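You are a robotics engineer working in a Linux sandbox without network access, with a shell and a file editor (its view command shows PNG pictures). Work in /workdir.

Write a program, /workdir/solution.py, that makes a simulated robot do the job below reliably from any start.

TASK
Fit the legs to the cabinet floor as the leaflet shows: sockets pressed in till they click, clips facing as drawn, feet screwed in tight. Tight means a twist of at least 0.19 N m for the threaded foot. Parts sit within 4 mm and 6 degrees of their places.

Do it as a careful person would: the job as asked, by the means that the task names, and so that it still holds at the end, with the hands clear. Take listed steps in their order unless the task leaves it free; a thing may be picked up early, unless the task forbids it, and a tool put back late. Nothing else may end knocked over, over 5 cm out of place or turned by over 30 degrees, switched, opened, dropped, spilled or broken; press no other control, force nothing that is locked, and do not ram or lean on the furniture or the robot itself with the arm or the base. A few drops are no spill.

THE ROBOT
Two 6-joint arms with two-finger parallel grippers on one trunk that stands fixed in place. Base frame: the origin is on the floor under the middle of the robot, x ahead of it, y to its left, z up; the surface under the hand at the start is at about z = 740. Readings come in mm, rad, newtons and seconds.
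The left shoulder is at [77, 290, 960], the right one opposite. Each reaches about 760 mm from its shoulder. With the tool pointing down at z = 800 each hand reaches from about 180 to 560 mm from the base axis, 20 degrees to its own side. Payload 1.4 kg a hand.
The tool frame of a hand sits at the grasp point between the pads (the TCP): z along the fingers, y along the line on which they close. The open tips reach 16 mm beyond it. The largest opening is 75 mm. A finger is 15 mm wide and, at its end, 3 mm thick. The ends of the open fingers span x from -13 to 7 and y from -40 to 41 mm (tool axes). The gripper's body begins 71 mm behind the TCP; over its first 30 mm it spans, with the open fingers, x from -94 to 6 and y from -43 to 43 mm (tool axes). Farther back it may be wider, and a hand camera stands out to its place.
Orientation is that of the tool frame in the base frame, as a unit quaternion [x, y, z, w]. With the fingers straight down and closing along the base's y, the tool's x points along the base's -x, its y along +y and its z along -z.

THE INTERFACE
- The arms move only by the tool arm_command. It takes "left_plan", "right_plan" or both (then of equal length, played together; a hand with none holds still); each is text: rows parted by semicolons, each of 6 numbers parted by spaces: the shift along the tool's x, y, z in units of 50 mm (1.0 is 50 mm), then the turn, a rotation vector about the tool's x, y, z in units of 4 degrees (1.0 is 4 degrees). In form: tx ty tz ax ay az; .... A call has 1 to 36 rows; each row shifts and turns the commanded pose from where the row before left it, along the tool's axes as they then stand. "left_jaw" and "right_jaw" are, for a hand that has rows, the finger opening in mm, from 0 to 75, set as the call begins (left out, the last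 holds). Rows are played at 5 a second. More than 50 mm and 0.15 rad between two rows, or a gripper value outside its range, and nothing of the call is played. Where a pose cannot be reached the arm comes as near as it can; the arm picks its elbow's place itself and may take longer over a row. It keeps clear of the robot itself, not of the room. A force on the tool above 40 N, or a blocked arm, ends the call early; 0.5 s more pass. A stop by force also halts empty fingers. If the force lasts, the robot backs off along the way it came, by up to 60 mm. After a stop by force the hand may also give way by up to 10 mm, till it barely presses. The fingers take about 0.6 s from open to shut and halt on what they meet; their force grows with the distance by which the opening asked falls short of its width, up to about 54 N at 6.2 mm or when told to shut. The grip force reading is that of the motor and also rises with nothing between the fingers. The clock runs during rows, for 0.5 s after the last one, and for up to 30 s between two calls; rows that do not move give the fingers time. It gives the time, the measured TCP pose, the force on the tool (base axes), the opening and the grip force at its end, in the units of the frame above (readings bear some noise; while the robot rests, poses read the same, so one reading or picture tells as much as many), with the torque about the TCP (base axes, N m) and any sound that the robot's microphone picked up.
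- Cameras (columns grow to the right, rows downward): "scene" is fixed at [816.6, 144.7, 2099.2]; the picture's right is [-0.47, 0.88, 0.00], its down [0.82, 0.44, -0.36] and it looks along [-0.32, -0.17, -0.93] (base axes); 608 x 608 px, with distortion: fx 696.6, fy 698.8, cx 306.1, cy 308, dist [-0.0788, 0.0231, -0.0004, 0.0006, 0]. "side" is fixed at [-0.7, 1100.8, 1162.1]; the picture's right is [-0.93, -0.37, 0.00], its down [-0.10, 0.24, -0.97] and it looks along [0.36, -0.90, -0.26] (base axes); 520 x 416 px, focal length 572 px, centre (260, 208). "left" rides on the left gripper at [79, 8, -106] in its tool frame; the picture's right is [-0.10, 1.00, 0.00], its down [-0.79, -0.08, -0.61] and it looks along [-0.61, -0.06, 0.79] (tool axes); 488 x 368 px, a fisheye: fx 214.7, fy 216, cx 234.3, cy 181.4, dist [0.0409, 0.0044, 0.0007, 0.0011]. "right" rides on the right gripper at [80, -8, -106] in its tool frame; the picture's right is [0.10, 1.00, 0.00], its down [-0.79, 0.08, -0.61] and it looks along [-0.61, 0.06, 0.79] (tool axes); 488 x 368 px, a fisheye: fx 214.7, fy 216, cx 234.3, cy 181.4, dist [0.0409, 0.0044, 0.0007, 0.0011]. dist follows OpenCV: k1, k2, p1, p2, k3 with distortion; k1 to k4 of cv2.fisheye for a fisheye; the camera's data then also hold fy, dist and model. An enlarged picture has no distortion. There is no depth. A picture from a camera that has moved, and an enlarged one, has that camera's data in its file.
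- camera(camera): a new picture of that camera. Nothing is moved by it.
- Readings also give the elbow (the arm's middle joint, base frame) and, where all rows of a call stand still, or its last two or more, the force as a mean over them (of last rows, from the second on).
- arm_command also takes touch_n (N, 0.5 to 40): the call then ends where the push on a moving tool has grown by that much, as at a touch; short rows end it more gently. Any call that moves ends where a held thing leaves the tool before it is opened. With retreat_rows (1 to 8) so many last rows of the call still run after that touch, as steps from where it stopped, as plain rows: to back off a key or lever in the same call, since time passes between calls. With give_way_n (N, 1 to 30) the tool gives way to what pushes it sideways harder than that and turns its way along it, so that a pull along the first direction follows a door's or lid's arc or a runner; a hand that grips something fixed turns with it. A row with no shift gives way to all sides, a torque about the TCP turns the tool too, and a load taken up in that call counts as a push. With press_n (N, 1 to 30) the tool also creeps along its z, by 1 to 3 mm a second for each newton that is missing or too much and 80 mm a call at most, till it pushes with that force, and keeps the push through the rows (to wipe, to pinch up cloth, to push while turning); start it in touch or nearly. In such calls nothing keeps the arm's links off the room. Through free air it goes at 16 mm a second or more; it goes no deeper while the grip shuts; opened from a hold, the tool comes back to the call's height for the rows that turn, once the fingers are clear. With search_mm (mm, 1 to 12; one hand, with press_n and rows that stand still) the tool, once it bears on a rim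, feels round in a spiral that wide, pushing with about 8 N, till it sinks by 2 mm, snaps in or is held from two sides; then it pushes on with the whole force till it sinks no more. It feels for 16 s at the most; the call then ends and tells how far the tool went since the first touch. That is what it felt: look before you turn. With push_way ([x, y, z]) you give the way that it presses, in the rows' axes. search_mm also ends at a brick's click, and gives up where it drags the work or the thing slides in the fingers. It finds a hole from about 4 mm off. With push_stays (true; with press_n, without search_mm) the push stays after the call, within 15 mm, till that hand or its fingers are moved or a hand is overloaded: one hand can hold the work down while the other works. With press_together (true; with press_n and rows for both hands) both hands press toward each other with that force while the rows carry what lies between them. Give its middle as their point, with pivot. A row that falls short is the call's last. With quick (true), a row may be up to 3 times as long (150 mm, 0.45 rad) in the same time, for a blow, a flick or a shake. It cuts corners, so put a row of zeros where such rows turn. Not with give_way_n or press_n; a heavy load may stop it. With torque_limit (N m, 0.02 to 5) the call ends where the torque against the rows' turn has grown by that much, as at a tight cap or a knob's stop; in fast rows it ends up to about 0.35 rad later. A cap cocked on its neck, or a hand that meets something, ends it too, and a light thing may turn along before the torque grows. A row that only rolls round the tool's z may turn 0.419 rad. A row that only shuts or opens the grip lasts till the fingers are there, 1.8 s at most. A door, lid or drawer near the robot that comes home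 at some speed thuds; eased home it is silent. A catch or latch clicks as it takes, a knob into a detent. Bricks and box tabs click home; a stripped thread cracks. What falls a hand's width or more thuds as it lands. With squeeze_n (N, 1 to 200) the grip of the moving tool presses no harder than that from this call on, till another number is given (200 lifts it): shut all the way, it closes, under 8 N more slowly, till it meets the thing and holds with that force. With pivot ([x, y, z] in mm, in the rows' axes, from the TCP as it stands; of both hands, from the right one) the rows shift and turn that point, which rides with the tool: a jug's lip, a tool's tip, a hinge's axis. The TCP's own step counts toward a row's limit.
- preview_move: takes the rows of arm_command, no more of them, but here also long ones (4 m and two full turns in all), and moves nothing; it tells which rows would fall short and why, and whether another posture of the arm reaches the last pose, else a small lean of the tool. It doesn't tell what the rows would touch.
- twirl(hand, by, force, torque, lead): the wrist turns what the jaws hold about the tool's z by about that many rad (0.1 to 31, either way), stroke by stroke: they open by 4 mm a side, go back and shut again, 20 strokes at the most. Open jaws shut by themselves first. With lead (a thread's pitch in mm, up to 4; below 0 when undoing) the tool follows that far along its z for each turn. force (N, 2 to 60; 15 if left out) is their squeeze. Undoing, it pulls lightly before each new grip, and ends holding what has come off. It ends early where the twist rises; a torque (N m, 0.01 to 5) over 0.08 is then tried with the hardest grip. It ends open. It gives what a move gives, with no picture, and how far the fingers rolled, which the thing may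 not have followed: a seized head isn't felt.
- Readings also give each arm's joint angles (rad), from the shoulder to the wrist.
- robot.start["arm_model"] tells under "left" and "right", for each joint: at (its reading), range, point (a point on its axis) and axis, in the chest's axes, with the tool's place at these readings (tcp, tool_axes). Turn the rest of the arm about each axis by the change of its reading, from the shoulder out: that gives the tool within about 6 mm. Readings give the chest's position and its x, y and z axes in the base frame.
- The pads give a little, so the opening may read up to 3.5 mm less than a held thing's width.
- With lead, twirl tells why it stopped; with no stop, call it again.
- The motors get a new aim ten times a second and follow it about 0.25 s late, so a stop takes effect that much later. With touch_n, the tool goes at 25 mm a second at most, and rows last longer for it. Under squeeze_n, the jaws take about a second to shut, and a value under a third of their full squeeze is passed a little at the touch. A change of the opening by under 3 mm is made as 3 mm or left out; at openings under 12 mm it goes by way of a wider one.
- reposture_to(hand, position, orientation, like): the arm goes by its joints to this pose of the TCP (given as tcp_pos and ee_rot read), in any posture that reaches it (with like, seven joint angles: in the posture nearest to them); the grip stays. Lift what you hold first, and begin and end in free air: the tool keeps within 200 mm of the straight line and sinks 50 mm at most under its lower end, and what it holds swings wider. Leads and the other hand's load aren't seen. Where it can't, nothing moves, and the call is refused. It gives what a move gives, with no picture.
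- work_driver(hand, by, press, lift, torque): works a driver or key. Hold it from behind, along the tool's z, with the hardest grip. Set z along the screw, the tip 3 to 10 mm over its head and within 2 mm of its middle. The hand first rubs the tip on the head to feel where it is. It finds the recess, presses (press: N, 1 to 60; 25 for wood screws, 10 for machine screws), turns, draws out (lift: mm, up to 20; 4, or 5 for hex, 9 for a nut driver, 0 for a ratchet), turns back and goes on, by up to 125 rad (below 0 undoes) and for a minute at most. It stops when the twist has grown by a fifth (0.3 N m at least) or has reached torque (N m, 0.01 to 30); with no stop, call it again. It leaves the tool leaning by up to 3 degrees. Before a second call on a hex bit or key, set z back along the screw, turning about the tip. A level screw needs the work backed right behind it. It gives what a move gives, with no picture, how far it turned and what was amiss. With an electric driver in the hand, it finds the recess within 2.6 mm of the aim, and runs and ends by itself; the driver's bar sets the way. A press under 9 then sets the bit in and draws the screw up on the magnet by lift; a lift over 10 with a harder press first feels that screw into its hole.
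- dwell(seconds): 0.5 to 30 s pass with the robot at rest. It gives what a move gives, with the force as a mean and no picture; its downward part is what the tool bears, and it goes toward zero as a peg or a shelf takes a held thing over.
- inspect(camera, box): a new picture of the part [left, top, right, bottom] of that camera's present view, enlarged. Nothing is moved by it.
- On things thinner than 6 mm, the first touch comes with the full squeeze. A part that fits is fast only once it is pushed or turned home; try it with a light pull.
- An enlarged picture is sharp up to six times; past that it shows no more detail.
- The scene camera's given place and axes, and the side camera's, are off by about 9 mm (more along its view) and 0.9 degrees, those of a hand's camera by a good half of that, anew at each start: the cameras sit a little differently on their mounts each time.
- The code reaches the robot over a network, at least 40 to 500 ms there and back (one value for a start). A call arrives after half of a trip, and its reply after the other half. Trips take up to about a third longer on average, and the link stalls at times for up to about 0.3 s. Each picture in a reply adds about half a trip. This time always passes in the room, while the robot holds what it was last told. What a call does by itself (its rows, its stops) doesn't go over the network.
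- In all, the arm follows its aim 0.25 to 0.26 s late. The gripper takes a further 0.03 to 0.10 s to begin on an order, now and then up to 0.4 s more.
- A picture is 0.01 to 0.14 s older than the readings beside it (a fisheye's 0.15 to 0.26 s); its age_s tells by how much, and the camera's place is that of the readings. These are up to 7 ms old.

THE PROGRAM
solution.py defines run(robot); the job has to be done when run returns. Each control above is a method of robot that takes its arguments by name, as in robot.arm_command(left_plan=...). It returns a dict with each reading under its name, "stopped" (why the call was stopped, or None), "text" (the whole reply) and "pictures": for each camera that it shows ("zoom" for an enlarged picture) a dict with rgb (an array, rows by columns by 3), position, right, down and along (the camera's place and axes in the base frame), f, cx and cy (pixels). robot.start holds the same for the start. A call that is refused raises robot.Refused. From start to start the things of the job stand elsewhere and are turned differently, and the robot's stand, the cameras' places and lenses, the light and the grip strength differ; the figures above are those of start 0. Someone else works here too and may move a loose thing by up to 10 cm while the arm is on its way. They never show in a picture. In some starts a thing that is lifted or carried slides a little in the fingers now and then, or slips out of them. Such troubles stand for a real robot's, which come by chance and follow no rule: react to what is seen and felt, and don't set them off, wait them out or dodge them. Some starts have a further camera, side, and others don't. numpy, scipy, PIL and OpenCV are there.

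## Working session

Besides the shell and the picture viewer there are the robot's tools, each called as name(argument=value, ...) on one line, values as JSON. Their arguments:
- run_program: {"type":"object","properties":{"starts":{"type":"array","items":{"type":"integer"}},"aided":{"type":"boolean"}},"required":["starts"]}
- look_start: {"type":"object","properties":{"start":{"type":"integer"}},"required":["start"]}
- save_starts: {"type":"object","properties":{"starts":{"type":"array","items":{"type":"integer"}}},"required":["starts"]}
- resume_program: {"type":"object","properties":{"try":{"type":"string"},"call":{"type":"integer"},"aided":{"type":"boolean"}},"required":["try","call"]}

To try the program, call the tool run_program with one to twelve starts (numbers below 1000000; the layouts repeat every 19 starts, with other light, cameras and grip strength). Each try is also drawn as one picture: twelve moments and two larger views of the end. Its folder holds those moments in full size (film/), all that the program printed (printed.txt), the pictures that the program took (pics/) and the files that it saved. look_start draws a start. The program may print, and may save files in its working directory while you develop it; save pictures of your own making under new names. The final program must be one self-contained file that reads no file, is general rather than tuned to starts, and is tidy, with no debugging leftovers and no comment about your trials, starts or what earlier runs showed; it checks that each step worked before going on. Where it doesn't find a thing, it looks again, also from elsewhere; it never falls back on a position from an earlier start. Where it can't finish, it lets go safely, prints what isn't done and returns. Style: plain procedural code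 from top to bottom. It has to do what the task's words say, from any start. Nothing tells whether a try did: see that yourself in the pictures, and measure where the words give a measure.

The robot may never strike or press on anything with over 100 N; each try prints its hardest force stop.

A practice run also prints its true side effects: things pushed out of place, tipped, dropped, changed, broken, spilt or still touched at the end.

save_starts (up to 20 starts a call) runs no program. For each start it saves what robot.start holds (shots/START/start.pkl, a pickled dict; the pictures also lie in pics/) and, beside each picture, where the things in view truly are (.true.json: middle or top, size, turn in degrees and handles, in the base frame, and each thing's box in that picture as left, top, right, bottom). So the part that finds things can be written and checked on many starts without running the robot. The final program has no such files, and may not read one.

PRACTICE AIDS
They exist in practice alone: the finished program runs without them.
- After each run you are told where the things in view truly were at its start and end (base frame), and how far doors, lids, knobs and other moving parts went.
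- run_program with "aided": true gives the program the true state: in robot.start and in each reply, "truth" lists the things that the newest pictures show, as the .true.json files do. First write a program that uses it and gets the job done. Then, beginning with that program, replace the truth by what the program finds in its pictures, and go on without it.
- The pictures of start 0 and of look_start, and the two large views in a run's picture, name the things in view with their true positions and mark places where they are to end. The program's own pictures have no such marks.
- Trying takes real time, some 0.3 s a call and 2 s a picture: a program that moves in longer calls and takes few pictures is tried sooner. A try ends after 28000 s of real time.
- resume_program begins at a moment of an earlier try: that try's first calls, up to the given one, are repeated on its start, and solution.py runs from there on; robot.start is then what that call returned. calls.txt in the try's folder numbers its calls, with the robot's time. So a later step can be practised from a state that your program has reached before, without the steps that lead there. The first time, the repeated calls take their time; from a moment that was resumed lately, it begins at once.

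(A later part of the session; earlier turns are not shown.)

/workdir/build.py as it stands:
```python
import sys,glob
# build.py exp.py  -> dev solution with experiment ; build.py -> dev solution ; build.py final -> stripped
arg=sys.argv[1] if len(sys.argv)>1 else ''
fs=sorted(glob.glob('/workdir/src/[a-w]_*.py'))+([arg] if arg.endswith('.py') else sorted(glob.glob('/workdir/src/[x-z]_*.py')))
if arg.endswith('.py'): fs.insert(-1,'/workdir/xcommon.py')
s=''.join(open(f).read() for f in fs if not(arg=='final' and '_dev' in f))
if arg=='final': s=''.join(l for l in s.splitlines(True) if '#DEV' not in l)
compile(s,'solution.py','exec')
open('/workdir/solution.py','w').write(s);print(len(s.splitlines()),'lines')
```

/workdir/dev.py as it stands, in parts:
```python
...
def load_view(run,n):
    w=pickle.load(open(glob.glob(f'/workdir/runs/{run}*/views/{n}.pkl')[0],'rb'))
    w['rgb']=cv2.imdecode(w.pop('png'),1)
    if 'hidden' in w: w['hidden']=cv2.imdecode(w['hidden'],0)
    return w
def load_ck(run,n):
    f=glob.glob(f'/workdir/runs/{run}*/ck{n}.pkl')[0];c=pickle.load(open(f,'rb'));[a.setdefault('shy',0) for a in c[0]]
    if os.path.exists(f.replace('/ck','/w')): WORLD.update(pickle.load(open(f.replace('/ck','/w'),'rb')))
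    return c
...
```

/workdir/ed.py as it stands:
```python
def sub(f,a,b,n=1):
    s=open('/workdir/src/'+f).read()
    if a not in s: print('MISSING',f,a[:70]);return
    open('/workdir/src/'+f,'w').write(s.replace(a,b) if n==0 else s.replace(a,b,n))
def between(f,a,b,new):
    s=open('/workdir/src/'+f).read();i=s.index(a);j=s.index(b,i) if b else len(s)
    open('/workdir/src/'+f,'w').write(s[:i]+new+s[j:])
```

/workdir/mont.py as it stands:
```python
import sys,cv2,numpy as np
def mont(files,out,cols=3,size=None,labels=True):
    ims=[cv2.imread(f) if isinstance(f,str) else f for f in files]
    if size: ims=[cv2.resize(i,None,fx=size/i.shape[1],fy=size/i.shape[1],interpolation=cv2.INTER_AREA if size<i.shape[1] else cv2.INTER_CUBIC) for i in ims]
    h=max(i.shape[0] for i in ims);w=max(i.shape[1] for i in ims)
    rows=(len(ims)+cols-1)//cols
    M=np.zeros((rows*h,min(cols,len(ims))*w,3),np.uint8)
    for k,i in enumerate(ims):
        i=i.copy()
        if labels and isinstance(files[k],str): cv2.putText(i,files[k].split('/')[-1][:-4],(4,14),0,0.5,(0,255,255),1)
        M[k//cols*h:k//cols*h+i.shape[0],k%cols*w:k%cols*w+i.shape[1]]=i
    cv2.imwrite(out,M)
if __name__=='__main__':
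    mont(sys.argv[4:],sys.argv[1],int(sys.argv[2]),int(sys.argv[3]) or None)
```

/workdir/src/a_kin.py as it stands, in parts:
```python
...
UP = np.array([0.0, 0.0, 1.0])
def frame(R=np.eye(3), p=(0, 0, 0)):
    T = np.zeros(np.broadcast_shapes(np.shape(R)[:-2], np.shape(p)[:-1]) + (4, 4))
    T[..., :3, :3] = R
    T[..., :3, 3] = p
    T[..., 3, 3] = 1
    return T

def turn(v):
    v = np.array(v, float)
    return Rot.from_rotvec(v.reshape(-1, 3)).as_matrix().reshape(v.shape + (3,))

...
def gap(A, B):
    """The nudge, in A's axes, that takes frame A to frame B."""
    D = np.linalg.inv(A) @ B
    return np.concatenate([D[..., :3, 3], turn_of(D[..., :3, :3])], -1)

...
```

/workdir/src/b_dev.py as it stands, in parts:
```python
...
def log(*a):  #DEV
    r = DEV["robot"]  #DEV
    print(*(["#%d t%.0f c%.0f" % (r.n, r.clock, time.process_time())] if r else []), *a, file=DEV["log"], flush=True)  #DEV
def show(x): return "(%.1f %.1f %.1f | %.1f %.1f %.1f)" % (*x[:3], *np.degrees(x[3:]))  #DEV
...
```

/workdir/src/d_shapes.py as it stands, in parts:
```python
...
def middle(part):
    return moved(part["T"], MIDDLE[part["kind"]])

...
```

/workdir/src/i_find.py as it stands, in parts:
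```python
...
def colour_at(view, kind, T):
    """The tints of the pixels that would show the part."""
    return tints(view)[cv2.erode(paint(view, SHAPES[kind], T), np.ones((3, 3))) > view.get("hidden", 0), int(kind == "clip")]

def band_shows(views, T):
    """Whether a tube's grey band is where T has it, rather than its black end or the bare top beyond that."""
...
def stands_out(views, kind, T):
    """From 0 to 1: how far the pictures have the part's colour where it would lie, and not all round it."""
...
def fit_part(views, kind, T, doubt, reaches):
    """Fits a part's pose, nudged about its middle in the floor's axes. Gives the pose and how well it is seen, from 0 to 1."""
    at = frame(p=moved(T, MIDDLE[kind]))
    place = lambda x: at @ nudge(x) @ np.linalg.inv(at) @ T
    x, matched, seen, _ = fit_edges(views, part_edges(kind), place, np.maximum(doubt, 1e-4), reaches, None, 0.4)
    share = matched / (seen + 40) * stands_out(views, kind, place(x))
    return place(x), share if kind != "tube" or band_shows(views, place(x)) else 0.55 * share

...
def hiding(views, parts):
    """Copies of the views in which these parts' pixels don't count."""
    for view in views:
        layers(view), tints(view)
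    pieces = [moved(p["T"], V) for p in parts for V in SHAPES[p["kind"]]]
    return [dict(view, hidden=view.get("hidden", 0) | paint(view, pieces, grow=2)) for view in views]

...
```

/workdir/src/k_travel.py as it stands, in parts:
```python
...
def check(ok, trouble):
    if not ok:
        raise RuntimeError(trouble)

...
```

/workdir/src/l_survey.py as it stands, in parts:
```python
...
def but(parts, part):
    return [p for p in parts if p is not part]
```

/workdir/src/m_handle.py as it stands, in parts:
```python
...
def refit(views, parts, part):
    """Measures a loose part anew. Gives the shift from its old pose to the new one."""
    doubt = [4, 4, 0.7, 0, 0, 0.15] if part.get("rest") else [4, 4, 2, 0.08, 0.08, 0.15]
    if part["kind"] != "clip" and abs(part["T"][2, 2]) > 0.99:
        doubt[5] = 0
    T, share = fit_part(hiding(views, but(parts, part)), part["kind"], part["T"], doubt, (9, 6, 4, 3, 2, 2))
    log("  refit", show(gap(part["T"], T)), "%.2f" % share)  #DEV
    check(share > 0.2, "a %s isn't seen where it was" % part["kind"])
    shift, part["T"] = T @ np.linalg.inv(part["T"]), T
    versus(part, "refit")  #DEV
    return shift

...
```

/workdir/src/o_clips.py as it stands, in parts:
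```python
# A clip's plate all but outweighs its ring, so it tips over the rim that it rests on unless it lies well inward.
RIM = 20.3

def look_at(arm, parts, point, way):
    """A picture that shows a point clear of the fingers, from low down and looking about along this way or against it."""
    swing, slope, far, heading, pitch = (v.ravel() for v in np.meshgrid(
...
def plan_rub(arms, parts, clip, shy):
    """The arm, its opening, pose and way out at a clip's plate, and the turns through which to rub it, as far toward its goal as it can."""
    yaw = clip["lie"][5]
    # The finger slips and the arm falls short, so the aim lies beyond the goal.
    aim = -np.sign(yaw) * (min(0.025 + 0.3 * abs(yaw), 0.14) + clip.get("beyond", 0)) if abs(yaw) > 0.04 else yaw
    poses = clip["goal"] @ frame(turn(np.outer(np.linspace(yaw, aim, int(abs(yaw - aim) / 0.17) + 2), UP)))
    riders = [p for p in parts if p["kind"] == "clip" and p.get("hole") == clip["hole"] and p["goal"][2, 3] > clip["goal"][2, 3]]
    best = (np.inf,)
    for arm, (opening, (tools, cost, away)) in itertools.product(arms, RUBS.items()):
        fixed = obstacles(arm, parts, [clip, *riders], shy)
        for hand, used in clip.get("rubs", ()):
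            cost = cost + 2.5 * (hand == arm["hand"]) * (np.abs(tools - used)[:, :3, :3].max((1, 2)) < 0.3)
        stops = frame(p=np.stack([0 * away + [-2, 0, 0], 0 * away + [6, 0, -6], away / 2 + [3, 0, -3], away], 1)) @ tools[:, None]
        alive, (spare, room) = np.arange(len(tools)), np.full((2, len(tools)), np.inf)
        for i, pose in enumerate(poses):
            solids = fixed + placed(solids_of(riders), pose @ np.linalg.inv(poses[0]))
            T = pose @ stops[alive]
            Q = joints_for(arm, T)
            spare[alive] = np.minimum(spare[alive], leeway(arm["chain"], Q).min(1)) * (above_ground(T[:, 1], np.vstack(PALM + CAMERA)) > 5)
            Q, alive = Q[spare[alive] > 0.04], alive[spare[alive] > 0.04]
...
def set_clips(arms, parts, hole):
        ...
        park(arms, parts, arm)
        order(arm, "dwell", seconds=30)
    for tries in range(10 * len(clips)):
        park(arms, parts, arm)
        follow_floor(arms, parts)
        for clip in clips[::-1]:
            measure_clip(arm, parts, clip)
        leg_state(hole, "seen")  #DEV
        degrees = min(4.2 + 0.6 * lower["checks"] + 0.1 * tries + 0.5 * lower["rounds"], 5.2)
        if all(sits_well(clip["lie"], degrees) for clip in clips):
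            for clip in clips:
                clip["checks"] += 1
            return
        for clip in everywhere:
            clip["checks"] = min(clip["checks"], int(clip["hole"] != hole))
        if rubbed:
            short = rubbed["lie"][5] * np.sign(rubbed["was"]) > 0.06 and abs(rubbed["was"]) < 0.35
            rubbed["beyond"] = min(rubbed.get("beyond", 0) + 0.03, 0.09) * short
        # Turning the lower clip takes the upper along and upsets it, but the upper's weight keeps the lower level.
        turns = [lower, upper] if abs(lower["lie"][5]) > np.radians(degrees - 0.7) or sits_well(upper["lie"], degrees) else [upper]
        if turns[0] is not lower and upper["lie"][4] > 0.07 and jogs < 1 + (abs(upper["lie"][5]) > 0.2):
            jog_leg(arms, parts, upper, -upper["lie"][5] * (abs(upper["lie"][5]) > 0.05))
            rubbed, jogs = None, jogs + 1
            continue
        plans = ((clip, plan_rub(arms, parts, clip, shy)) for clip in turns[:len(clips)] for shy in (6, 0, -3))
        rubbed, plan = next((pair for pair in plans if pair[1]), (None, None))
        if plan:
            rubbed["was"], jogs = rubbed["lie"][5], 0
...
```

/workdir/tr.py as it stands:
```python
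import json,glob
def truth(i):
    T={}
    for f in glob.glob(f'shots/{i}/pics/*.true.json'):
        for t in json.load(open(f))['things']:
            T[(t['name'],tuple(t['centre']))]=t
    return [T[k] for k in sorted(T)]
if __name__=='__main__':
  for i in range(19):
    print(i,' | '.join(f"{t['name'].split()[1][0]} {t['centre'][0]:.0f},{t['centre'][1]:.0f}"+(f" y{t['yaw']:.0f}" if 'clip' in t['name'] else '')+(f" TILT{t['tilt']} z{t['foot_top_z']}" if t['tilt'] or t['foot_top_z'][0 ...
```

View /workdir/v/m.png

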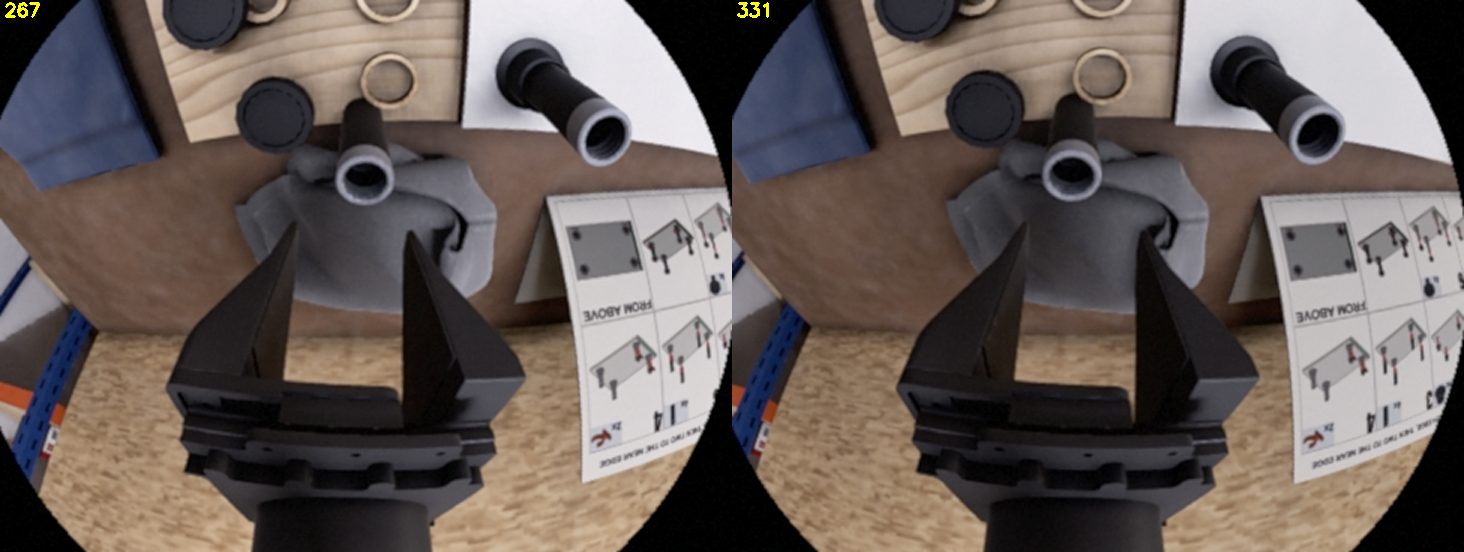

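```bash
cd /workdir && cat > /tmp/t.py <<'E'
import sys;sys.path.insert(0,'/workdir')
from dev import *
arms,parts,*_=load_ck('041_start74',265)
part=min(parts,key=lambda p:np.linalg.norm(middle(p)-[126,-289,804]))
for n in (267,331,395):
    v=load_view('041_start74',n)
    vs=hiding([v],but(parts,part))
    T,share=fit_part(vs,'tube',part['T'],[4,4,.7,0,0,0],(9,6,4,3,2,2))
    print(show(gap(part['T'],T)),share,stands_out(vs,'tube',T),colour_at(vs[0],'tube',T).mean(),band_shows(vs,T))
E
python3 /tmp/t.py; cat runs/*/log.txt | grep "  refit" | awk '{print $NF}' | sort -n | awk '{a[NR]=$1}END{print NR,a[1],a[int(NR*.01)],a[int(NR*.02)],a[int(NR*.05)],a[int(NR*.1)],a[int(NR*.5)]}'; grep -h -A1 "  refit" runs/04[1-9]*/log.txt runs/05*/log.txt | grep -B0 -A1 -E "refit \(.*\) 0\.[012]" | cut -c1-150 | head -40
```

```text
1026 0.00 0.15 0.25 0.36 0.42 0.70
#96 t187 c37   refit (-3.1 0.1 0.0 | 0.0 -0.0 -0.0) 0.01
#96 t187 c37 SETBACK a socket isn't seen where it was 
--
#552 t926 c80   refit (1.8 -0.7 0.3 | -0.9 -2.8 -1.5) 0.04
#552 t926 c80 SETBACK a foot isn't seen where it was 
--
#588 t998 c90   refit (-0.8 -1.1 0.9 | 2.1 2.1 1.7) 0.25
#588 t998 c90    truth refit foot [-22.   3. 790.] est-truth [ 3.6 -3.8 -8.8] tilt 59/29.9 yaw 21.0 [746.0, 834.0]
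--
#695 t1147 c94   refit (-1.2 -5.4 -0.0 | 0.0 0.0 -0.0) 0.20
#695 t1147 c94 SETBACK a foot isn't seen where it was 
--
#733 t1213 c102   refit (-0.1 -0.5 0.3 | -0.7 -0.0 0.4) 0.07
#733 t1213 c102 SETBACK a foot isn't seen where it was 
--
#601 t984 c56   refit (-0.3 -1.1 -0.4 | -1.2 0.0 0.6) 0.11
#601 t984 c56 SETBACK a foot isn't seen where it was 
--
#689 t1236 c79   refit (0.1 0.9 0.8 | -0.5 0.0 0.3) 0.29
#689 t1236 c79    truth refit foot [-72.  -3. 790.] est-truth [-1.7  2.9 -0.4] tilt 60/62.0 yaw -6.0 [745.0, 834.0]
--
#267 t510 c62   refit (-0.6 1.3 -0.0 | -0.0 -0.0 -0.0) 0.15
#267 t510 c62 SETBACK a tube isn't seen where it was 
--
#331 t672 c99   refit (-0.7 -0.5 -0.0 | -0.0 -0.0 -0.0) 0.15
#331 t672 c99 SETBACK a tube isn't seen where it was 
--
#395 t841 c140   refit (-0.6 -0.1 0.0 | -0.0 0.0 0.0) 0.14
#395 t841 c140 SETBACK a tube isn't seen where it was 
--
#459 t1004 c178   refit (-0.4 -0.4 -0.1 | -0.0 -0.0 -0.0) 0.15
#459 t1004 c178 SETBACK a tube isn't seen where it was 
--
#523 t1169 c217   refit (-0.4 -0.6 -0.1 | -0.0 -0.0 -0.0) 0.16
#523 t1169 c217 SETBACK a tube isn't seen where it was 
--
#587 t1349 c270   refit (-0.9 -0.6 -0.1 | -0.0 -0.0 -0.0) 0.14
#587 t1349 c270 SETBACK a tube isn't seen where it was 
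--
#651 t1526 c322   refit (-0.9 -0.7 -0.0 | -0.0 0.0 0.0) 0.15Traceback (most recent call last):
  File "/tmp/t.py", line 3, in <module>
    arms,parts,*_=load_ck('041_start74',265)
                  ~~~~~~~^^^^^^^^^^^^^^^^^^^
  File "/workdir/dev.py", line 43, in load_ck
    f=glob.glob(f'/workdir/runs/{run}*/ck{n}.pkl')[0];c=pickle.load(open(f,'rb'));[a.setdefault('shy',0) for a in c[0]]
      ~~~~~~~~~~~~~~~~~~~~~~~~~~~~~~~~~~~~~~~~~~~~^^^
IndexError: list index out of range
```

```bash
cd /workdir && sed -i 's/,265)/,264)/' /tmp/t.py && ls runs/041_start74/ck* | tr '\n' ' '; python3 /tmp/t.py
```

```text
runs/041_start74/ck106.pkl runs/041_start74/ck150.pkl runs/041_start74/ck180.pkl runs/041_start74/ck210.pkl runs/041_start74/ck235.pkl runs/041_start74/ck264.pkl runs/041_start74/ck327.pkl runs/041_start74/ck391.pkl runs/041_start74/ck455.pkl runs/041_start74/ck519.pkl runs/041_start74/ck583.pkl runs/041_start74/ck647.pkl runs/041_start74/ck711.pkl runs/041_start74/ck72.pkl (-0.6 1.3 -0.0 | -0.0 -0.0 -0.0) 0.14702774108322325 0.4715984147952444 0.9726499 True
(-0.6 -0.7 -0.0 | -0.0 -0.0 -0.0) 0.14926016266418388 0.4759427828348505 0.9747836 True
(-0.5 -0.3 0.1 | -0.0 0.0 0.0) 0.14078687301883275 0.46838709677419355 0.9663057 True
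```

```bash
cd /workdir && cat > an56.py <<'E'
import re,glob,sys,numpy as np
# lower clip's yaw change by jogs and upper rubs (stack)
out={}
for d in sorted(sum((glob.glob('/workdir/runs/'+a+'*') for a in sys.argv[1:]),[])):
    prev=None;act=[]
    for l in open(d+'/log.txt'):
        if 'LEG seen' in l:
            c=[(int(z),int(t),int(y)) for z,t,y in re.findall(r'c\(\S+ \S+ z(\d+) t(\d+) y(-?\d+)\)',l)]
            if len(c)==2:
                y=(c[0][2]%360)-180
                if prev is not None and len(act)==1 and abs(prev)<10: out.setdefault(act[0][0],[]).append((act[0][1],y-prev))
                prev=y
            else: prev=None
            act=[]
        elif ' JOG ' in l: act.append(('jog',int(l.split()[-1])))
        elif ' RUB ' in l: act.append(('upper' if '814.0' in l else 'lower',0))
        elif 'SETBACK' in l or 'TRIAL' in l: prev=None
for k,v in out.items():
    v=np.array(v);print(k,len(v),'mean %.1f sd %.1f'%(v[:,1].mean(),v[:,1].std()))
    if k=='jog':
        for lo,hi in((-180,-12),(-12,-1),(0,0),(1,12),(13,180)):
            m=(v[:,0]>=lo)&(v[:,0]<=hi);print('  ',lo,hi,m.sum(),v[m,1])
    if k=='upper': print('  ',v[:,1])
E
python3 an56.py 052 053
```

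```text
upper 17 mean 0.1 sd 0.3
   [0 0 0 0 0 0 0 0 0 0 0 0 0 1 0 0 1]
lower 13 mean -0.6 sd 4.1
jog 5 mean 2.6 sd 1.0
   -180 -12 0 []
   -12 -1 0 []
   0 0 1 [2]
   1 12 2 [3 1]
   13 180 2 [3 4]
```

```bash
cd /workdir && cat > an56.py <<'E'
import re,glob,sys,numpy as np
out=[]
for d in sorted(sum((glob.glob('/workdir/runs/'+a+'*') for a in sys.argv[1:]),[])):
    prev=None
    for l in open(d+'/log.txt'):
        if ' JOG ' in l: by=l.split()[-1]
        if 'LEG ' in l:
            c=[(int(z),int(t),int(y)) for z,t,y in re.findall(r'c\(\S+ \S+ z(\d+) t(\d+) y(-?\d+)\)',l)]
            if len(c)==2:
                y=(c[0][2]%360)-180
                if 'righted' in l and prev: out.append((int(by),prev[0],y-prev[0],prev[1],c[1][2]-prev[1]))
                prev=(y,c[1][2])
            else: prev=None
for o in sorted(out): print(o,end=' ')
E
python3 an56.py 04[7-9] 052 053 2>&1 | tail -5; python3 an56.py 049 052 053
```

```text
Traceback (most recent call last):
  File "/workdir/an56.py", line 11, in <module>
    if 'righted' in l and prev: out.append((int(by),prev[0],y-prev[0],prev[1],c[1][2]-prev[1]))
                                                ^^
NameError: name 'by' is not defined. Did you mean: 'y'?
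(-23, -3, 2, -106, 1) (-17, -1, 1, -95, -2) (-17, 0, 2, -103, 1) (-17, 1, 2, -102, 0) (-17, 1, 3, -105, 0) (0, -5, 2, -78, 1) (0, -4, 2, -74, 1) (0, -3, 2, -107, 2) (0, -3, 2, -105, 3) (0, -3, 2, -98, -1) (0, -2, 1, -106, 1) (0, -2, 1, -102, -1) (0, -2, 2, -105, 1) (0, -2, 2, -101, 1) (0, -2, 2, -99, 0) (0, -2, 2, -94, -2) (0, -2, 3, -79, 2) (0, -1, 1, -100, 0) (0, -1, 2, -99, 0) (0, -1, 2, -96, 0) (0, -1, 2, -93, 1) (0, -1, 2, -92, 1) (0, -1, 2, -92, 1) (0, -1, 2, -91, 0) (0, -1, 2, -88, 0) (0, -1, 2, -80, 0) (0, -1, 2, -80, 0) (0, -1, 2, -77, 1) (0, -1, 2, -76, -1) (0, 0, 1, -108, 1) (0, 0, 2, -106, 2) (0, 0, 2, -104, 1) (0, 0, 2, -104, 2) (0, 0, 2, -104, 2) (0, 0, 2, -103, 0) (0, 0, 3, -95, 1) (0, 0, 3, -86, 0) (0, 1, 1, -107, 0) (0, 1, 2, -103, -1) (0, 1, 2, -95, 0) (0, 1, 2, -87, 0) (0, 2, 2, -96, -1) (0, 4, 1, -93, 1) (4, 4, 1, -93, 1) (10, 0, 1, -101, 1) (14, 6, 1, -102, 1) (17, 3, 1, -93, 0) 
```

```bash
cd /workdir && cat > /tmp/e.py <<'E'
import sys;sys.path.insert(0,'/workdir')
from ed import *
sub('m_handle.py','''check(share > 0.2, "a %s isn't seen''','''check(share > 0.2 / np.clip(part.get("failures", 1), 1, 2), "a %s isn't seen''')
sub('m_handle.py','''    """Measures a loose part anew. Gives the shift from its old pose to the new one."""''','''    """Measures a loose part anew, trusting one more that has been found at its place again. Gives the shift from its old pose."""''')
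between('o_clips.py','''    yaw = clip["lie"][5]
    # The finger''','''    best = (np.inf,)
    for arm, (opening''','''    riders = [p for p in parts if p["kind"] == "clip" and p.get("hole") == clip["hole"] and p["goal"][2, 3] > clip["goal"][2, 3]]
    yaw, off = clip["lie"][5], clip["lie"][5] + JOG_TURN * len(riders)
    # The finger slips and the arm falls short, so the aim lies beyond the goal.
    by = (off + np.sign(off) * (min(0.025 + 0.3 * abs(off), 0.14) + clip.get("beyond", 0))) * (abs(off) > 0.04)
    poses = clip["goal"] @ frame(turn(np.outer(np.linspace(yaw, yaw - by, int(abs(by) / 0.17) + 2), UP)))
''')
sub('o_clips.py','RIM = 20.3\n','RIM = 20.3\n# How far the lower of two clips turns when their leg is jogged for the upper.\nJOG_TURN = 0.04\n')
sub('o_clips.py','degrees = min(4.2 + 0.6 * lower["checks"] + 0.1 * tries + 0.5 * lower["rounds"], 5.2)','degrees = min(3.6 + 0.6 * (len(clips) + lower["checks"] + lower["rounds"]) + 0.1 * tries, 5.2)')
sub('o_clips.py','''        turns = [lower, upper] if abs(lower["lie"][5]) > np.radians(degrees - 0.7) or sits_well''','''        turns = [lower, upper] if abs(lower["lie"][5] + JOG_TURN * (not jogs)) > np.radians(degrees) or sits_well''')
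E
python3 /tmp/e.py; sed -n '/^def set_clips/,$p' src/o_clips.py | sed -n 12,40p
```

```text
        follow_floor(arms, parts)
        for clip in clips[::-1]:
            measure_clip(arm, parts, clip)
        leg_state(hole, "seen")  #DEV
        degrees = min(3.6 + 0.6 * (len(clips) + lower["checks"] + lower["rounds"]) + 0.1 * tries, 5.2)
        if all(sits_well(clip["lie"], degrees) for clip in clips):
            for clip in clips:
                clip["checks"] += 1
            return
        for clip in everywhere:
            clip["checks"] = min(clip["checks"], int(clip["hole"] != hole))
        if rubbed:
            short = rubbed["lie"][5] * np.sign(rubbed["was"]) > 0.06 and abs(rubbed["was"]) < 0.35
            rubbed["beyond"] = min(rubbed.get("beyond", 0) + 0.03, 0.09) * short
        # Turning the lower clip takes the upper along and upsets it, but the upper's weight keeps the lower level.
        turns = [lower, upper] if abs(lower["lie"][5] + JOG_TURN * (not jogs)) > np.radians(degrees) or sits_well(upper["lie"], degrees) else [upper]
        if turns[0] is not lower and upper["lie"][4] > 0.07 and jogs < 1 + (abs(upper["lie"][5]) > 0.2):
            jog_leg(arms, parts, upper, -upper["lie"][5] * (abs(upper["lie"][5]) > 0.05))
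            rubbed, jogs = None, jogs + 1
            continue
        plans = ((clip, plan_rub(arms, parts, clip, shy)) for clip in turns[:len(clips)] for shy in (6, 0, -3))
        rubbed, plan = next((pair for pair in plans if pair[1]), (None, None))
        if plan:
            rubbed["was"], jogs = rubbed["lie"][5], 0
            rub(arms, parts, rubbed, *plan)
        else:
            jog_leg(arms, parts, upper, -upper["lie"][5] + 0.3 * (abs(upper["lie"][5]) < 0.05) * (-1) ** tries)
    for clip in clips:
        clip["rounds"] += 1
```

```bash
cd /workdir && echo '{"until":99,"tmax":5000}' > dev.json && rm -f STOP && python3 build.py; (nohup sh -c 'sleep 8400; touch /workdir/STOP' >/dev/null 2>&1 &) ; (nohup sh -c 'for i in $(seq 1 280); do sleep 30; free -m | sed -n 2p; done > /workdir/mem.log' >/dev/null 2>&1 &)
```

```text
2039 lines
```

run_program(starts=[134,136,137,140,145,146,147,149,150,151], aided=true)

```text
start 134: the program ran to its end; ended at 2163 s after 1175 calls; force stops 0; side effects: none; picture: runs/054_start134/film.png
truly, at the start (base frame, mm): leg tube middle [396.0, 309.0, 804.0], turned 136.0 degrees; leg tube middle [378.0, -367.0, 804.0], turned -90.0 degrees; leg tube middle [461.0, 200.0, 804.0], turned -45.0 degrees; leg tube middle [444.0, -367.0, 804.0], turned -90.0 degrees; kickboard clip middle [275.0, 237.0, 759.0], turned 97.0 degrees; kickboard clip middle [202.0, -465.0, 759.0], turned -92.0 degrees; kickboard clip middle [484.0, 324.0, 757.0], turned 93.0 degrees; kickboard clip middle [285.0, -466.0, 759.0], turned -84.0 degrees; leg socket middle [215.0, 167.0, 772.0], turned -90.0 degrees; threaded foot middle [372.0, 240.0, 774.0], turned -90.0 degrees; leg socket middle [215.0, -377.0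, 772.0], turned -90.0 degrees; threaded foot middle [372.0, -450.0, 774.0], turned -90.0 degrees; leg socket middle [300.0, 167.0, 772.0], turned -90.0 degrees; threaded foot middle [289.0, 322.0, 774.0], turned -51.0 degrees; leg socket middle [300.0, -377.0, 772.0], turned -90.0 degrees; threaded foot middle [455.0, -450.0, 774.0], turned -90.0 degrees
truly, at the end (base frame, mm): leg tube middle [421.0, 55.0, 826.0], turned -122.0 degrees; leg tube middle [422.0, -264.0, 826.0], turned 120.0 degrees; leg tube middle [252.0, 55.0, 826.0], turned 123.0 degrees; leg tube middle [252.0, -265.0, 826.0], turned 129.0 degrees; kickboard clip middle [421.0, 67.0, 807.0], turned 177.0 degrees; kickboard clip middle [252.0, 68.0, 807.0], turned 178.0 degrees; kickboard clip middle [240.0, -265.0, 807.0], turned -88.0 degrees; kickboard clip middle [240.0, 55.0, 821.0], turned -86.0 degrees; leg socket middle [251.0, 55.0, 779.0], turned -140.0 degrees; threaded foot middle [421.0, 55.0, 871.0], turned 51.0 degrees; leg socket middle [421.0, -265.0, 779.0], turned -68.0 degrees; threaded foot middle [422.0, -264.0, 871.0], turned 133.0 degrees; leg socket middle [421.0, 55.0, 779.0], turned -90.0 degrees; threaded foot middle [252.0, 55.0, 871.0], turned 89.0 degrees; leg socket middle [251.0, -265.0, 779.0], turned -7.0 degrees; threaded foot middle [252.0, -265.0, 871.0], turned 123.0 degrees
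Done.

start 136: the program ran to its end; ended at 3248 s after 1388 calls; force stops 0; side effects: none; picture: runs/054_start136/film.png
truly, at the start (base frame, mm): leg tube middle [378.0, 157.0, 804.0], turned -90.0 degrees; leg tube middle [378.0, -367.0, 804.0], turned -90.0 degrees; leg tube middle [374.0, 319.0, 804.0], turned 1.0 degrees; leg tube middle [444.0, -367.0, 804.0], turned -90.0 degrees; kickboard clip middle [202.0, 256.0, 759.0], turned -96.0 degrees; kickboard clip middle [202.0, -465.0, 759.0], turned -92.0 degrees; kickboard clip middle [315.0, 315.0, 759.0], turned 96.0 degrees; kickboard clip middle [285.0, -466.0, 759.0], turned -84.0 degrees; leg socket middle [215.0, 167.0, 772.0], turned -90.0 degrees; threaded foot middle [372.0, 240.0, 774.0], turned -90.0 degrees; leg socket middle [205.0, -385.0, 772.0], turned 148.0 degrees; threaded foot middle [372.0, -450.0, 774.0], turned -90.0 degrees; leg socket middle [300.0, 167.0, 772.0], turned -90.0 degrees; threaded foot middle [566.0, 292.0, 762.0], turned -145.0 degrees; leg socket middle [300.0, -377.0, 772.0], turned -90.0 degrees; threaded foot middle [455.0, -450.0, 774.0], turned -90.0 degrees
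truly, at the end (base frame, mm): leg tube middle [250.0, 54.0, 826.0], turned 139.0 degrees; leg tube middle [420.0, -265.0, 826.0], turned 117.0 degrees; leg tube middle [420.0, 54.0, 826.0], turned 128.0 degrees; leg tube middle [251.0, -265.0, 826.0], turned 138.0 degrees; kickboard clip middle [250.0, 68.0, 807.0], turned 179.0 degrees; kickboard clip middle [239.0, -266.0, 807.0], turned -86.0 degrees; kickboard clip middle [420.0, 66.0, 807.0], turned 179.0 degrees; kickboard clip middle [238.0, 54.0, 821.0], turned -88.0 degrees; leg socket middle [420.0, 55.0, 779.0], turned -66.0 degrees; threaded foot middle [420.0, 54.0, 871.0], turned 52.0 degrees; leg socket middle [420.0, -265.0, 779.0], turned 149.0 degrees; threaded foot middle [420.0, -265.0, 871.0], turned 146.0 degrees; leg socket middle [250.0, 55.0, 779.0], turned -41.0 degrees; threaded foot middle [251.0, -265.0, 871.0], turned 0.0 degrees; leg socket middle [250.0, -265.0, 779.0], turned 4.0 degrees; threaded foot middle [250.0, 54.0, 871.0], turned -118.0 degrees
Setback: a clip is no longer where it was
Setback: a move was stopped
Done.

start 137: the program ran to its end; ended at 2300 s after 1264 calls; force stops 0; side effects: none; picture: runs/054_start137/film.png
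truly, at the start (base frame, mm): leg tube middle [262.0, 380.0, 804.0], turned -79.0 degrees; leg tube middle [428.0, -217.0, 804.0], turned -90.0 degrees; leg tube middle [491.0, 353.0, 804.0], turned 104.0 degrees; leg tube middle [494.0, -217.0, 804.0], turned -90.0 degrees; kickboard clip middle [429.0, 469.0, 759.0], turned 176.0 degrees; kickboard clip middle [252.0, -315.0, 759.0], turned -92.0 degrees; kickboard clip middle [339.0, 428.0, 759.0], turned 160.0 degrees; kickboard clip middle [335.0, -316.0, 759.0], turned -84.0 degrees; leg socket middle [265.0, 317.0, 772.0], turned -90.0 degrees; threaded foot middle [422.0, 390.0, 774.0], turned -90.0 degrees; leg socket middle [265.0, -227.0, 772.0], turned -90.0 degrees; threaded foot middle [422.0, -300.0, 774.0], turned -90.0 degrees; leg socket middle [350.0, 317.0, 772.0], turned -90.0 degrees; threaded foot middle [553.0, 444.0, 760.0], turned -69.0 degrees; leg socket middle [350.0, -227.0, 772.0], turned -90.0 degrees; threaded foot middle [505.0, -300.0, 774.0], turned -90.0 degrees
truly, at the end (base frame, mm): leg tube middle [472.0, 204.0, 826.0], turned 29.0 degrees; leg tube middle [472.0, -115.0, 827.0], turned 105.0 degrees; leg tube middle [302.0, 204.0, 826.0], turned -44.0 degrees; leg tube middle [303.0, -115.0, 826.0], turned 137.0 degrees; kickboard clip middle [302.0, 218.0, 807.0], turned -179.0 degrees; kickboard clip middle [291.0, -116.0, 807.0], turned -86.0 degrees; kickboard clip middle [473.0, 216.0, 807.0], turned 177.0 degrees; kickboard clip middle [290.0, 205.0, 821.0], turned -93.0 degrees; leg socket middle [302.0, 205.0, 779.0], turned -67.0 degrees; threaded foot middle [472.0, 204.0, 871.0], turned 50.0 degrees; leg socket middle [472.0, -115.0, 780.0], turned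 -7.0 degrees; threaded foot middle [472.0, -115.0, 871.0], turned 139.0 degrees; leg socket middle [472.0, 205.0, 779.0], turned -113.0 degrees; threaded foot middle [303.0, -115.0, 871.0], turned -146.0 degrees; leg socket middle [302.0, -115.0, 779.0], turned -154.0 degrees; threaded foot middle [302.0, 204.0, 871.0], turned -157.0 degrees
Setback: a clip is no longer where it was
Setback: a foot isn't seen where it was
Done.

start 140: the program ran to its end; ended at 1261 s after 749 calls; force stops 0; side effects: none; picture: runs/054_start140/film.png
truly, at the start (base frame, mm): leg tube middle [477.0, 371.0, 804.0], turned 103.0 degrees; leg tube middle [528.0, -317.0, 804.0], turned -90.0 degrees; leg tube middle [594.0, 207.0, 804.0], turned -90.0 degrees; leg tube middle [594.0, -317.0, 804.0], turned -90.0 degrees; kickboard clip middle [376.0, 283.0, 759.0], turned -76.0 degrees; kickboard clip middle [344.0, -404.0, 759.0], turned 143.0 degrees; kickboard clip middle [550.0, 373.0, 759.0], turned 78.0 degrees; kickboard clip middle [435.0, -416.0, 759.0], turned -84.0 degrees; leg socket middle [377.0, 207.0, 772.0], turned 100.0 degrees; threaded foot middle [404.0, 369.0, 774.0], turned 158.0 degrees; leg socket middle [365.0, -327.0, 772.0], turned -90.0 degrees; threaded foot middle [522.0, -400.0, 774.0], turned -90.0 degrees; leg socket middle [450.0, 217.0, 772.0], turned -90.0 degrees; threaded foot middle [728.0, 370.0, 762.0], turned -125.0 degrees; leg socket middle [450.0, -315.0, 772.0], turned -21.0 degrees; threaded foot middle [605.0, -400.0, 774.0], turned -90.0 degrees
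truly, at the end (base frame, mm): leg tube middle [570.0, 105.0, 826.0], turned 75.0 degrees; leg tube middle [570.0, -215.0, 826.0], turned -70.0 degrees; leg tube middle [401.0, 105.0, 827.0], turned -115.0 degrees; leg tube middle [400.0, -215.0, 826.0], turned -71.0 degrees; kickboard clip middle [570.0, 119.0, 809.0], turned 180.0 degrees; kickboard clip middle [387.0, 106.0, 823.0], turned -94.0 degrees; kickboard clip middle [400.0, 118.0, 807.0], turned -176.0 degrees; kickboard clip middle [386.0, -215.0, 809.0], turned -90.0 degrees; leg socket middle [570.0, 105.0, 779.0], turned 89.0 degrees; threaded foot middle [570.0, 105.0, 883.0], turned 129.0 degrees; leg socket middle [570.0, -215.0, 779.0], turned -67.0 degrees; threaded foot middle [570.0, -215.0, 883.0], turned -66.0 degrees; leg socket middle [400.0, 105.0, 780.0], turned -113.0 degrees; threaded foot middle [400.0, -215.0, 883.0], turned 57.0 degrees; leg socket middle [400.0, -215.0, 779.0], turned -92.0 degrees; threaded foot middle [401.0, 105.0, 883.0], turned -29.0 degrees
Setback: a clip isn't seen where it was
Setback: a foot isn't seen where it was
Setback: the fingers met something beside a foot
Setback: the fingers met something beside a foot
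Setback: the fingers met something beside a foot
Setback: the fingers met something beside a foot
Setback: the fingers met something beside a foot
Setback: the fingers met something beside a foot
Setback: the fingers met something beside a foot
Setback: the fingers met something beside a foot
Not done: tightening the foot of the far right leg, tightening the foot of the near left leg, tightening the foot of the far left leg, tightening the foot of the near right leg, setting a clip straight on the far left leg, setting a clip straight on the near left leg, setting a clip straight on the near right leg, setting a clip straight on the near left leg.

start 145: the program ran to its end; ended at 3298 s after 1545 calls; force stops 0; side effects: none; picture: runs/054_start145/film.png
truly, at the start (base frame, mm): leg tube middle [364.0, 353.0, 804.0], turned 29.0 degrees; leg tube middle [528.0, -317.0, 804.0], turned -90.0 degrees; leg tube middle [594.0, 207.0, 804.0], turned -90.0 degrees; leg tube middle [594.0, -317.0, 804.0], turned -90.0 degrees; kickboard clip middle [504.0, 364.0, 759.0], turned -92.0 degrees; kickboard clip middle [352.0, -415.0, 759.0], turned -92.0 degrees; kickboard clip middle [435.0, 305.0, 759.0], turned -88.0 degrees; kickboard clip middle [435.0, -416.0, 759.0], turned -84.0 degrees; leg socket middle [351.0, 211.0, 772.0], turned 81.0 degrees; threaded foot middle [522.0, 290.0, 774.0], turned -90.0 degrees; leg socket middle [365.0, -327.0, 772.0], turned -90.0 degrees; threaded foot middle [522.0, -400.0, 774.0], turned -90.0 degrees; leg socket middle [450.0, 217.0, 772.0], turned -90.0 degrees; threaded foot middle [651.0, 303.0, 760.0], turned 53.0 degrees; leg socket middle [450.0, -327.0, 772.0], turned -90.0 degrees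; threaded foot middle [605.0, -400.0, 774.0], turned -90.0 degrees
truly, at the end (base frame, mm): leg tube middle [570.0, 103.0, 826.0], turned 160.0 degrees; leg tube middle [570.0, -216.0, 826.0], turned 41.0 degrees; leg tube middle [401.0, 104.0, 826.0], turned 117.0 degrees; leg tube middle [401.0, -216.0, 826.0], turned 138.0 degrees; kickboard clip middle [401.0, 117.0, 807.0], turned 178.0 degrees; kickboard clip middle [389.0, 104.0, 821.0], turned -90.0 degrees; kickboard clip middle [571.0, 115.0, 807.0], turned 176.0 degrees; kickboard clip middle [389.0, -216.0, 807.0], turned -89.0 degrees; leg socket middle [401.0, 104.0, 779.0], turned 69.0 degrees; threaded foot middle [570.0, 103.0, 871.0], turned 55.0 degrees; leg socket middle [570.0, -216.0, 779.0], turned 42.0 degrees; threaded foot middle [570.0, -216.0, 871.0], turned 57.0 degrees; leg socket middle [571.0, 104.0, 779.0], turned -101.0 degrees; threaded foot middle [401.0, -216.0, 871.0], turned -100.0 degrees; leg socket middle [400.0, -216.0, 779.0], turned 3.0 degrees; threaded foot middle [401.0, 104.0, 871.0], turned -151.0 degrees
Setback: a foot isn't seen where it was
Setback: a foot isn't seen where it was
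Done.

start 146: the program ran to its end; ended at 2901 s after 1575 calls; force stops 0; side effects: none; picture: runs/054_start146/film.png
truly, at the start (base frame, mm): leg tube middle [528.0, 157.0, 804.0], turned -90.0 degrees; leg tube middle [537.0, -416.0, 804.0], turned -24.0 degrees; leg tube middle [594.0, 157.0, 804.0], turned -90.0 degrees; leg tube middle [594.0, -367.0, 804.0], turned -90.0 degrees; kickboard clip middle [355.0, 272.0, 759.0], turned 99.0 degrees; kickboard clip middle [352.0, -465.0, 759.0], turned -92.0 degrees; kickboard clip middle [426.0, 310.0, 759.0], turned -141.0 degrees; kickboard clip middle [435.0, -466.0, 759.0], turned -84.0 degrees; leg socket middle [354.0, 180.0, 772.0], turned -1.0 degrees; threaded foot middle [590.0, 312.0, 774.0], turned 173.0 degrees; leg socket middle [365.0, -377.0, 772.0], turned -90.0 degrees; threaded foot middle [524.0, -483.0, 774.0], turned 1.0 degrees; leg socket middle [454.0, 185.0, 772.0], turned -171.0 degrees; threaded foot middle [605.0, 240.0, 774.0], turned -90.0 degrees; leg socket middle [450.0, -377.0, 772.0], turned -90.0 degrees; threaded foot middle [605.0, -450.0, 774.0], turned -90.0 degrees
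truly, at the end (base frame, mm): leg tube middle [568.0, 53.0, 826.0], turned 72.0 degrees; leg tube middle [566.0, -267.0, 826.0], turned 109.0 degrees; leg tube middle [399.0, 54.0, 826.0], turned 73.0 degrees; leg tube middle [397.0, -266.0, 826.0], turned 125.0 degrees; kickboard clip middle [399.0, 67.0, 807.0], turned 178.0 degrees; kickboard clip middle [387.0, 53.0, 821.0], turned -88.0 degrees; kickboard clip middle [569.0, 65.0, 807.0], turned 177.0 degrees; kickboard clip middle [385.0, -266.0, 807.0], turned -93.0 degrees; leg socket middle [398.0, 54.0, 779.0], turned -15.0 degrees; threaded foot middle [568.0, 53.0, 871.0], turned 6.0 degrees; leg socket middle [567.0, -267.0, 779.0], turned 32.0 degrees; threaded foot middle [566.0, -267.0, 871.0], turned 160.0 degrees; leg socket middle [568.0, 53.0, 779.0], turned 176.0 degrees; threaded foot middle [399.0, 54.0, 871.0], turned 59.0 degrees; leg socket middle [397.0, -266.0, 779.0], turned -57.0 degrees; threaded foot middle [397.0, -266.0, 871.0], turned 148.0 degrees
Setback: a foot isn't felt to be tight
Setback: a foot isn't felt to be tight
Done.

start 147: the program ran to its end; ended at 2762 s after 1536 calls; force stops 0; side effects: none; picture: runs/054_start147/film.png
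truly, at the start (base frame, mm): leg tube middle [392.0, 312.0, 804.0], turned -91.0 degrees; leg tube middle [378.0, -367.0, 804.0], turned -90.0 degrees; leg tube middle [444.0, 157.0, 804.0], turned -90.0 degrees; leg tube middle [444.0, -367.0, 804.0], turned -90.0 degrees; kickboard clip middle [202.0, 256.0, 759.0], turned -96.0 degrees; kickboard clip middle [207.0, -463.0, 759.0], turned -30.0 degrees; kickboard clip middle [250.0, 320.0, 759.0], turned 175.0 degrees; kickboard clip middle [285.0, -466.0, 759.0], turned -84.0 degrees; leg socket middle [215.0, 167.0, 772.0], turned -90.0 degrees; threaded foot middle [374.0, 206.0, 774.0], turned -91.0 degrees; leg socket middle [215.0, -377.0, 772.0], turned -90.0 degrees; threaded foot middle [372.0, -450.0, 774.0], turned -90.0 degrees; leg socket middle [278.0, 244.0, 772.0], turned 80.0 degrees; threaded foot middle [455.0, 240.0, 774.0], turned -90.0 degrees; leg socket middle [300.0, -377.0, 772.0], turned -90.0 degrees; threaded foot middle [455.0, -450.0, 774.0], turned -90.0 degrees
truly, at the end (base frame, mm): leg tube middle [421.0, 54.0, 826.0], turned 41.0 degrees; leg tube middle [421.0, -265.0, 826.0], turned 122.0 degrees; leg tube middle [251.0, 55.0, 826.0], turned 87.0 degrees; leg tube middle [251.0, -266.0, 826.0], turned 133.0 degrees; kickboard clip middle [251.0, 68.0, 807.0], turned 179.0 degrees; kickboard clip middle [239.0, -265.0, 807.0], turned -94.0 degrees; kickboard clip middle [420.0, 66.0, 807.0], turned -178.0 degrees; kickboard clip middle [239.0, 54.0, 821.0], turned -89.0 degrees; leg socket middle [251.0, 55.0, 780.0], turned -124.0 degrees; threaded foot middle [421.0, 54.0, 871.0], turned 126.0 degrees; leg socket middle [421.0, -265.0, 779.0], turned -54.0 degrees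; threaded foot middle [421.0, -265.0, 871.0], turned 136.0 degrees; leg socket middle [421.0, 55.0, 779.0], turned 5.0 degrees; threaded foot middle [251.0, 55.0, 871.0], turned 77.0 degrees; leg socket middle [251.0, -265.0, 779.0], turned 1.0 degrees; threaded foot middle [251.0, -266.0, 871.0], turned 127.0 degrees
Done.

start 149: the program ran to its end; ended at 2916 s after 1594 calls; force stops 0; side effects: none; picture: runs/054_start149/film.png
truly, at the start (base frame, mm): leg tube middle [528.0, 307.0, 804.0], turned -90.0 degrees; leg tube middle [528.0, -217.0, 804.0], turned -90.0 degrees; leg tube middle [594.0, 307.0, 804.0], turned -90.0 degrees; leg tube middle [594.0, -217.0, 804.0], turned -90.0 degrees; kickboard clip middle [359.0, 456.0, 759.0], turned -173.0 degrees; kickboard clip middle [352.0, -315.0, 759.0], turned -92.0 degrees; kickboard clip middle [597.0, 468.0, 759.0], turned -116.0 degrees; kickboard clip middle [435.0, -316.0, 759.0], turned -84.0 degrees; leg socket middle [370.0, 331.0, 772.0], turned -131.0 degrees; threaded foot middle [475.0, 417.0, 774.0], turned -175.0 degrees; leg socket middle [365.0, -227.0, 772.0], turned -90.0 degrees; threaded foot middle [522.0, -300.0, 774.0], turned -90.0 degrees; leg socket middle [450.0, 317.0, 772.0], turned -90.0 degrees; threaded foot middle [605.0, 390.0, 774.0], turned -90.0 degrees; leg socket middle [450.0, -227.0, 772.0], turned -90.0 degrees; threaded foot middle [605.0, -300.0, 774.0], turned -90.0 degrees
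truly, at the end (base frame, mm): leg tube middle [569.0, 205.0, 827.0], turned -178.0 degrees; leg tube middle [570.0, -116.0, 826.0], turned 41.0 degrees; leg tube middle [401.0, 204.0, 826.0], turned 86.0 degrees; leg tube middle [401.0, -115.0, 826.0], turned 126.0 degrees; kickboard clip middle [570.0, 217.0, 808.0], turned 179.0 degrees; kickboard clip middle [389.0, -116.0, 807.0], turned -88.0 degrees; kickboard clip middle [401.0, 217.0, 807.0], turned 178.0 degrees; kickboard clip middle [389.0, 204.0, 821.0], turned -91.0 degrees; leg socket middle [570.0, 205.0, 780.0], turned 108.0 degrees; threaded foot middle [568.0, 206.0, 872.0], turned 110.0 degrees; leg socket middle [570.0, -116.0, 779.0], turned -80.0 degrees; threaded foot middle [570.0, -116.0, 871.0], turned 64.0 degrees; leg socket middle [401.0, 205.0, 779.0], turned 174.0 degrees; threaded foot middle [401.0, 204.0, 871.0], turned 80.0 degrees; leg socket middle [400.0, -115.0, 779.0], turned -161.0 degrees; threaded foot middle [401.0, -115.0, 871.0], turned 138.0 degrees
Setback: a part slipped out of the fingers
Setback: a foot isn't felt to be tight
Done.

start 150: the program ran to its end; ended at 3293 s after 1592 calls; force stops 0; side effects: none; picture: runs/054_start150/film.png
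truly, at the start (base frame, mm): leg tube middle [428.0, 207.0, 804.0], turned -90.0 degrees; leg tube middle [428.0, -317.0, 804.0], turned -90.0 degrees; leg tube middle [602.0, 356.0, 756.0], turned 91.0 degrees; leg tube middle [524.0, -339.0, 804.0], turned -168.0 degrees; kickboard clip middle [251.0, 323.0, 759.0], turned 147.0 degrees; kickboard clip middle [252.0, -415.0, 759.0], turned -92.0 degrees; kickboard clip middle [335.0, 321.0, 759.0], turned 143.0 degrees; kickboard clip middle [335.0, -416.0, 759.0], turned -84.0 degrees; leg socket middle [265.0, 217.0, 772.0], turned -90.0 degrees; threaded foot middle [466.0, 366.0, 774.0], turned -162.0 degrees; leg socket middle [243.0, -319.0, 772.0], turned -93.0 degrees; threaded foot middle [422.0, -432.0, 774.0], turned 114.0 degrees; leg socket middle [350.0, 217.0, 772.0], turned -90.0 degrees; threaded foot middle [505.0, 290.0, 774.0], turned -90.0 degrees; leg socket middle [350.0, -327.0, 772.0], turned -90.0 degrees; threaded foot middle [505.0, -400.0, 774.0], turned -90.0 degrees
truly, at the end (base frame, mm): leg tube middle [469.0, 104.0, 826.0], turned 5.0 degrees; leg tube middle [470.0, -216.0, 826.0], turned 133.0 degrees; leg tube middle [300.0, -216.0, 826.0], turned -1.0 degrees; leg tube middle [300.0, 104.0, 826.0], turned 107.0 degrees; kickboard clip middle [300.0, 117.0, 807.0], turned 177.0 degrees; kickboard clip middle [288.0, -217.0, 807.0], turned -87.0 degrees; kickboard clip middle [470.0, 116.0, 807.0], turned 177.0 degrees; kickboard clip middle [288.0, 105.0, 821.0], turned -95.0 degrees; leg socket middle [469.0, 104.0, 779.0], turned -162.0 degrees; threaded foot middle [469.0, 104.0, 871.0], turned -57.0 degrees; leg socket middle [469.0, -216.0, 779.0], turned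 -46.0 degrees; threaded foot middle [470.0, -216.0, 871.0], turned 46.0 degrees; leg socket middle [299.0, 104.0, 779.0], turned -29.0 degrees; threaded foot middle [300.0, 104.0, 871.0], turned 91.0 degrees; leg socket middle [299.0, -216.0, 779.0], turned 18.0 degrees; threaded foot middle [300.0, -216.0, 871.0], turned 143.0 degrees
Setback: a tube isn't seen where it was
Setback: a foot is no longer where it was
Setback: a foot is no longer where it was
Setback: a foot is no longer where it was
Setback: a foot is no longer where it was
Setback: a foot is no longer where it was
Setback: a foot is no longer where it was
Setback: a foot is no longer where it was
Done.

start 151: the program ran to its end; ended at 2524 s after 1417 calls; force stops 0; side effects: none; picture: runs/054_start151/film.png
truly, at the start (base frame, mm): leg tube middle [377.0, 402.0, 804.0], turned -174.0 degrees; leg tube middle [378.0, -267.0, 804.0], turned -90.0 degrees; leg tube middle [444.0, 257.0, 804.0], turned -90.0 degrees; leg tube middle [444.0, -267.0, 804.0], turned -90.0 degrees; kickboard clip middle [202.0, 356.0, 759.0], turned -96.0 degrees; kickboard clip middle [202.0, -365.0, 759.0], turned -92.0 degrees; kickboard clip middle [300.0, 416.0, 759.0], turned 11.0 degrees; kickboard clip middle [275.0, -361.0, 759.0], turned 118.0 degrees; leg socket middle [215.0, 267.0, 772.0], turned -90.0 degrees; threaded foot middle [280.0, 349.0, 774.0], turned 90.0 degrees; leg socket middle [208.0, -284.0, 772.0], turned -170.0 degrees; threaded foot middle [375.0, -382.0, 774.0], turned -6.0 degrees; leg socket middle [330.0, 252.0, 773.0], turned 178.0 degrees; threaded foot middle [447.0, 392.0, 774.0], turned -111.0 degrees; leg socket middle [300.0, -277.0,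 772.0], turned -90.0 degrees; threaded foot middle [455.0, -350.0, 774.0], turned -90.0 degrees
truly, at the end (base frame, mm): leg tube middle [420.0, 154.0, 826.0], turned -40.0 degrees; leg tube middle [420.0, -165.0, 826.0], turned 128.0 degrees; leg tube middle [251.0, 155.0, 826.0], turned 109.0 degrees; leg tube middle [250.0, -165.0, 826.0], turned -144.0 degrees; kickboard clip middle [250.0, 168.0, 807.0], turned -180.0 degrees; kickboard clip middle [238.0, -165.0, 807.0], turned -92.0 degrees; kickboard clip middle [421.0, 166.0, 807.0], turned 176.0 degrees; kickboard clip middle [239.0, 155.0, 821.0], turned -94.0 degrees; leg socket middle [250.0, 155.0, 779.0], turned -76.0 degrees; threaded foot middle [420.0, 154.0, 871.0], turned -111.0 degrees; leg socket middle [250.0, -165.0, 779.0], turned -121.0 degrees; threaded foot middle [420.0, -165.0, 871.0], turned -81.0 degrees; leg socket middle [420.0, 155.0, 779.0], turned 149.0 degrees; threaded foot middle [251.0, 155.0, 871.0], turned 24.0 degrees; leg socket middle [420.0, -165.0, 779.0], turned -162.0 degrees; threaded foot middle [250.0, -165.0, 871.0], turned -126.0 degrees
Setback: a socket is no longer where it was
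Done.
```

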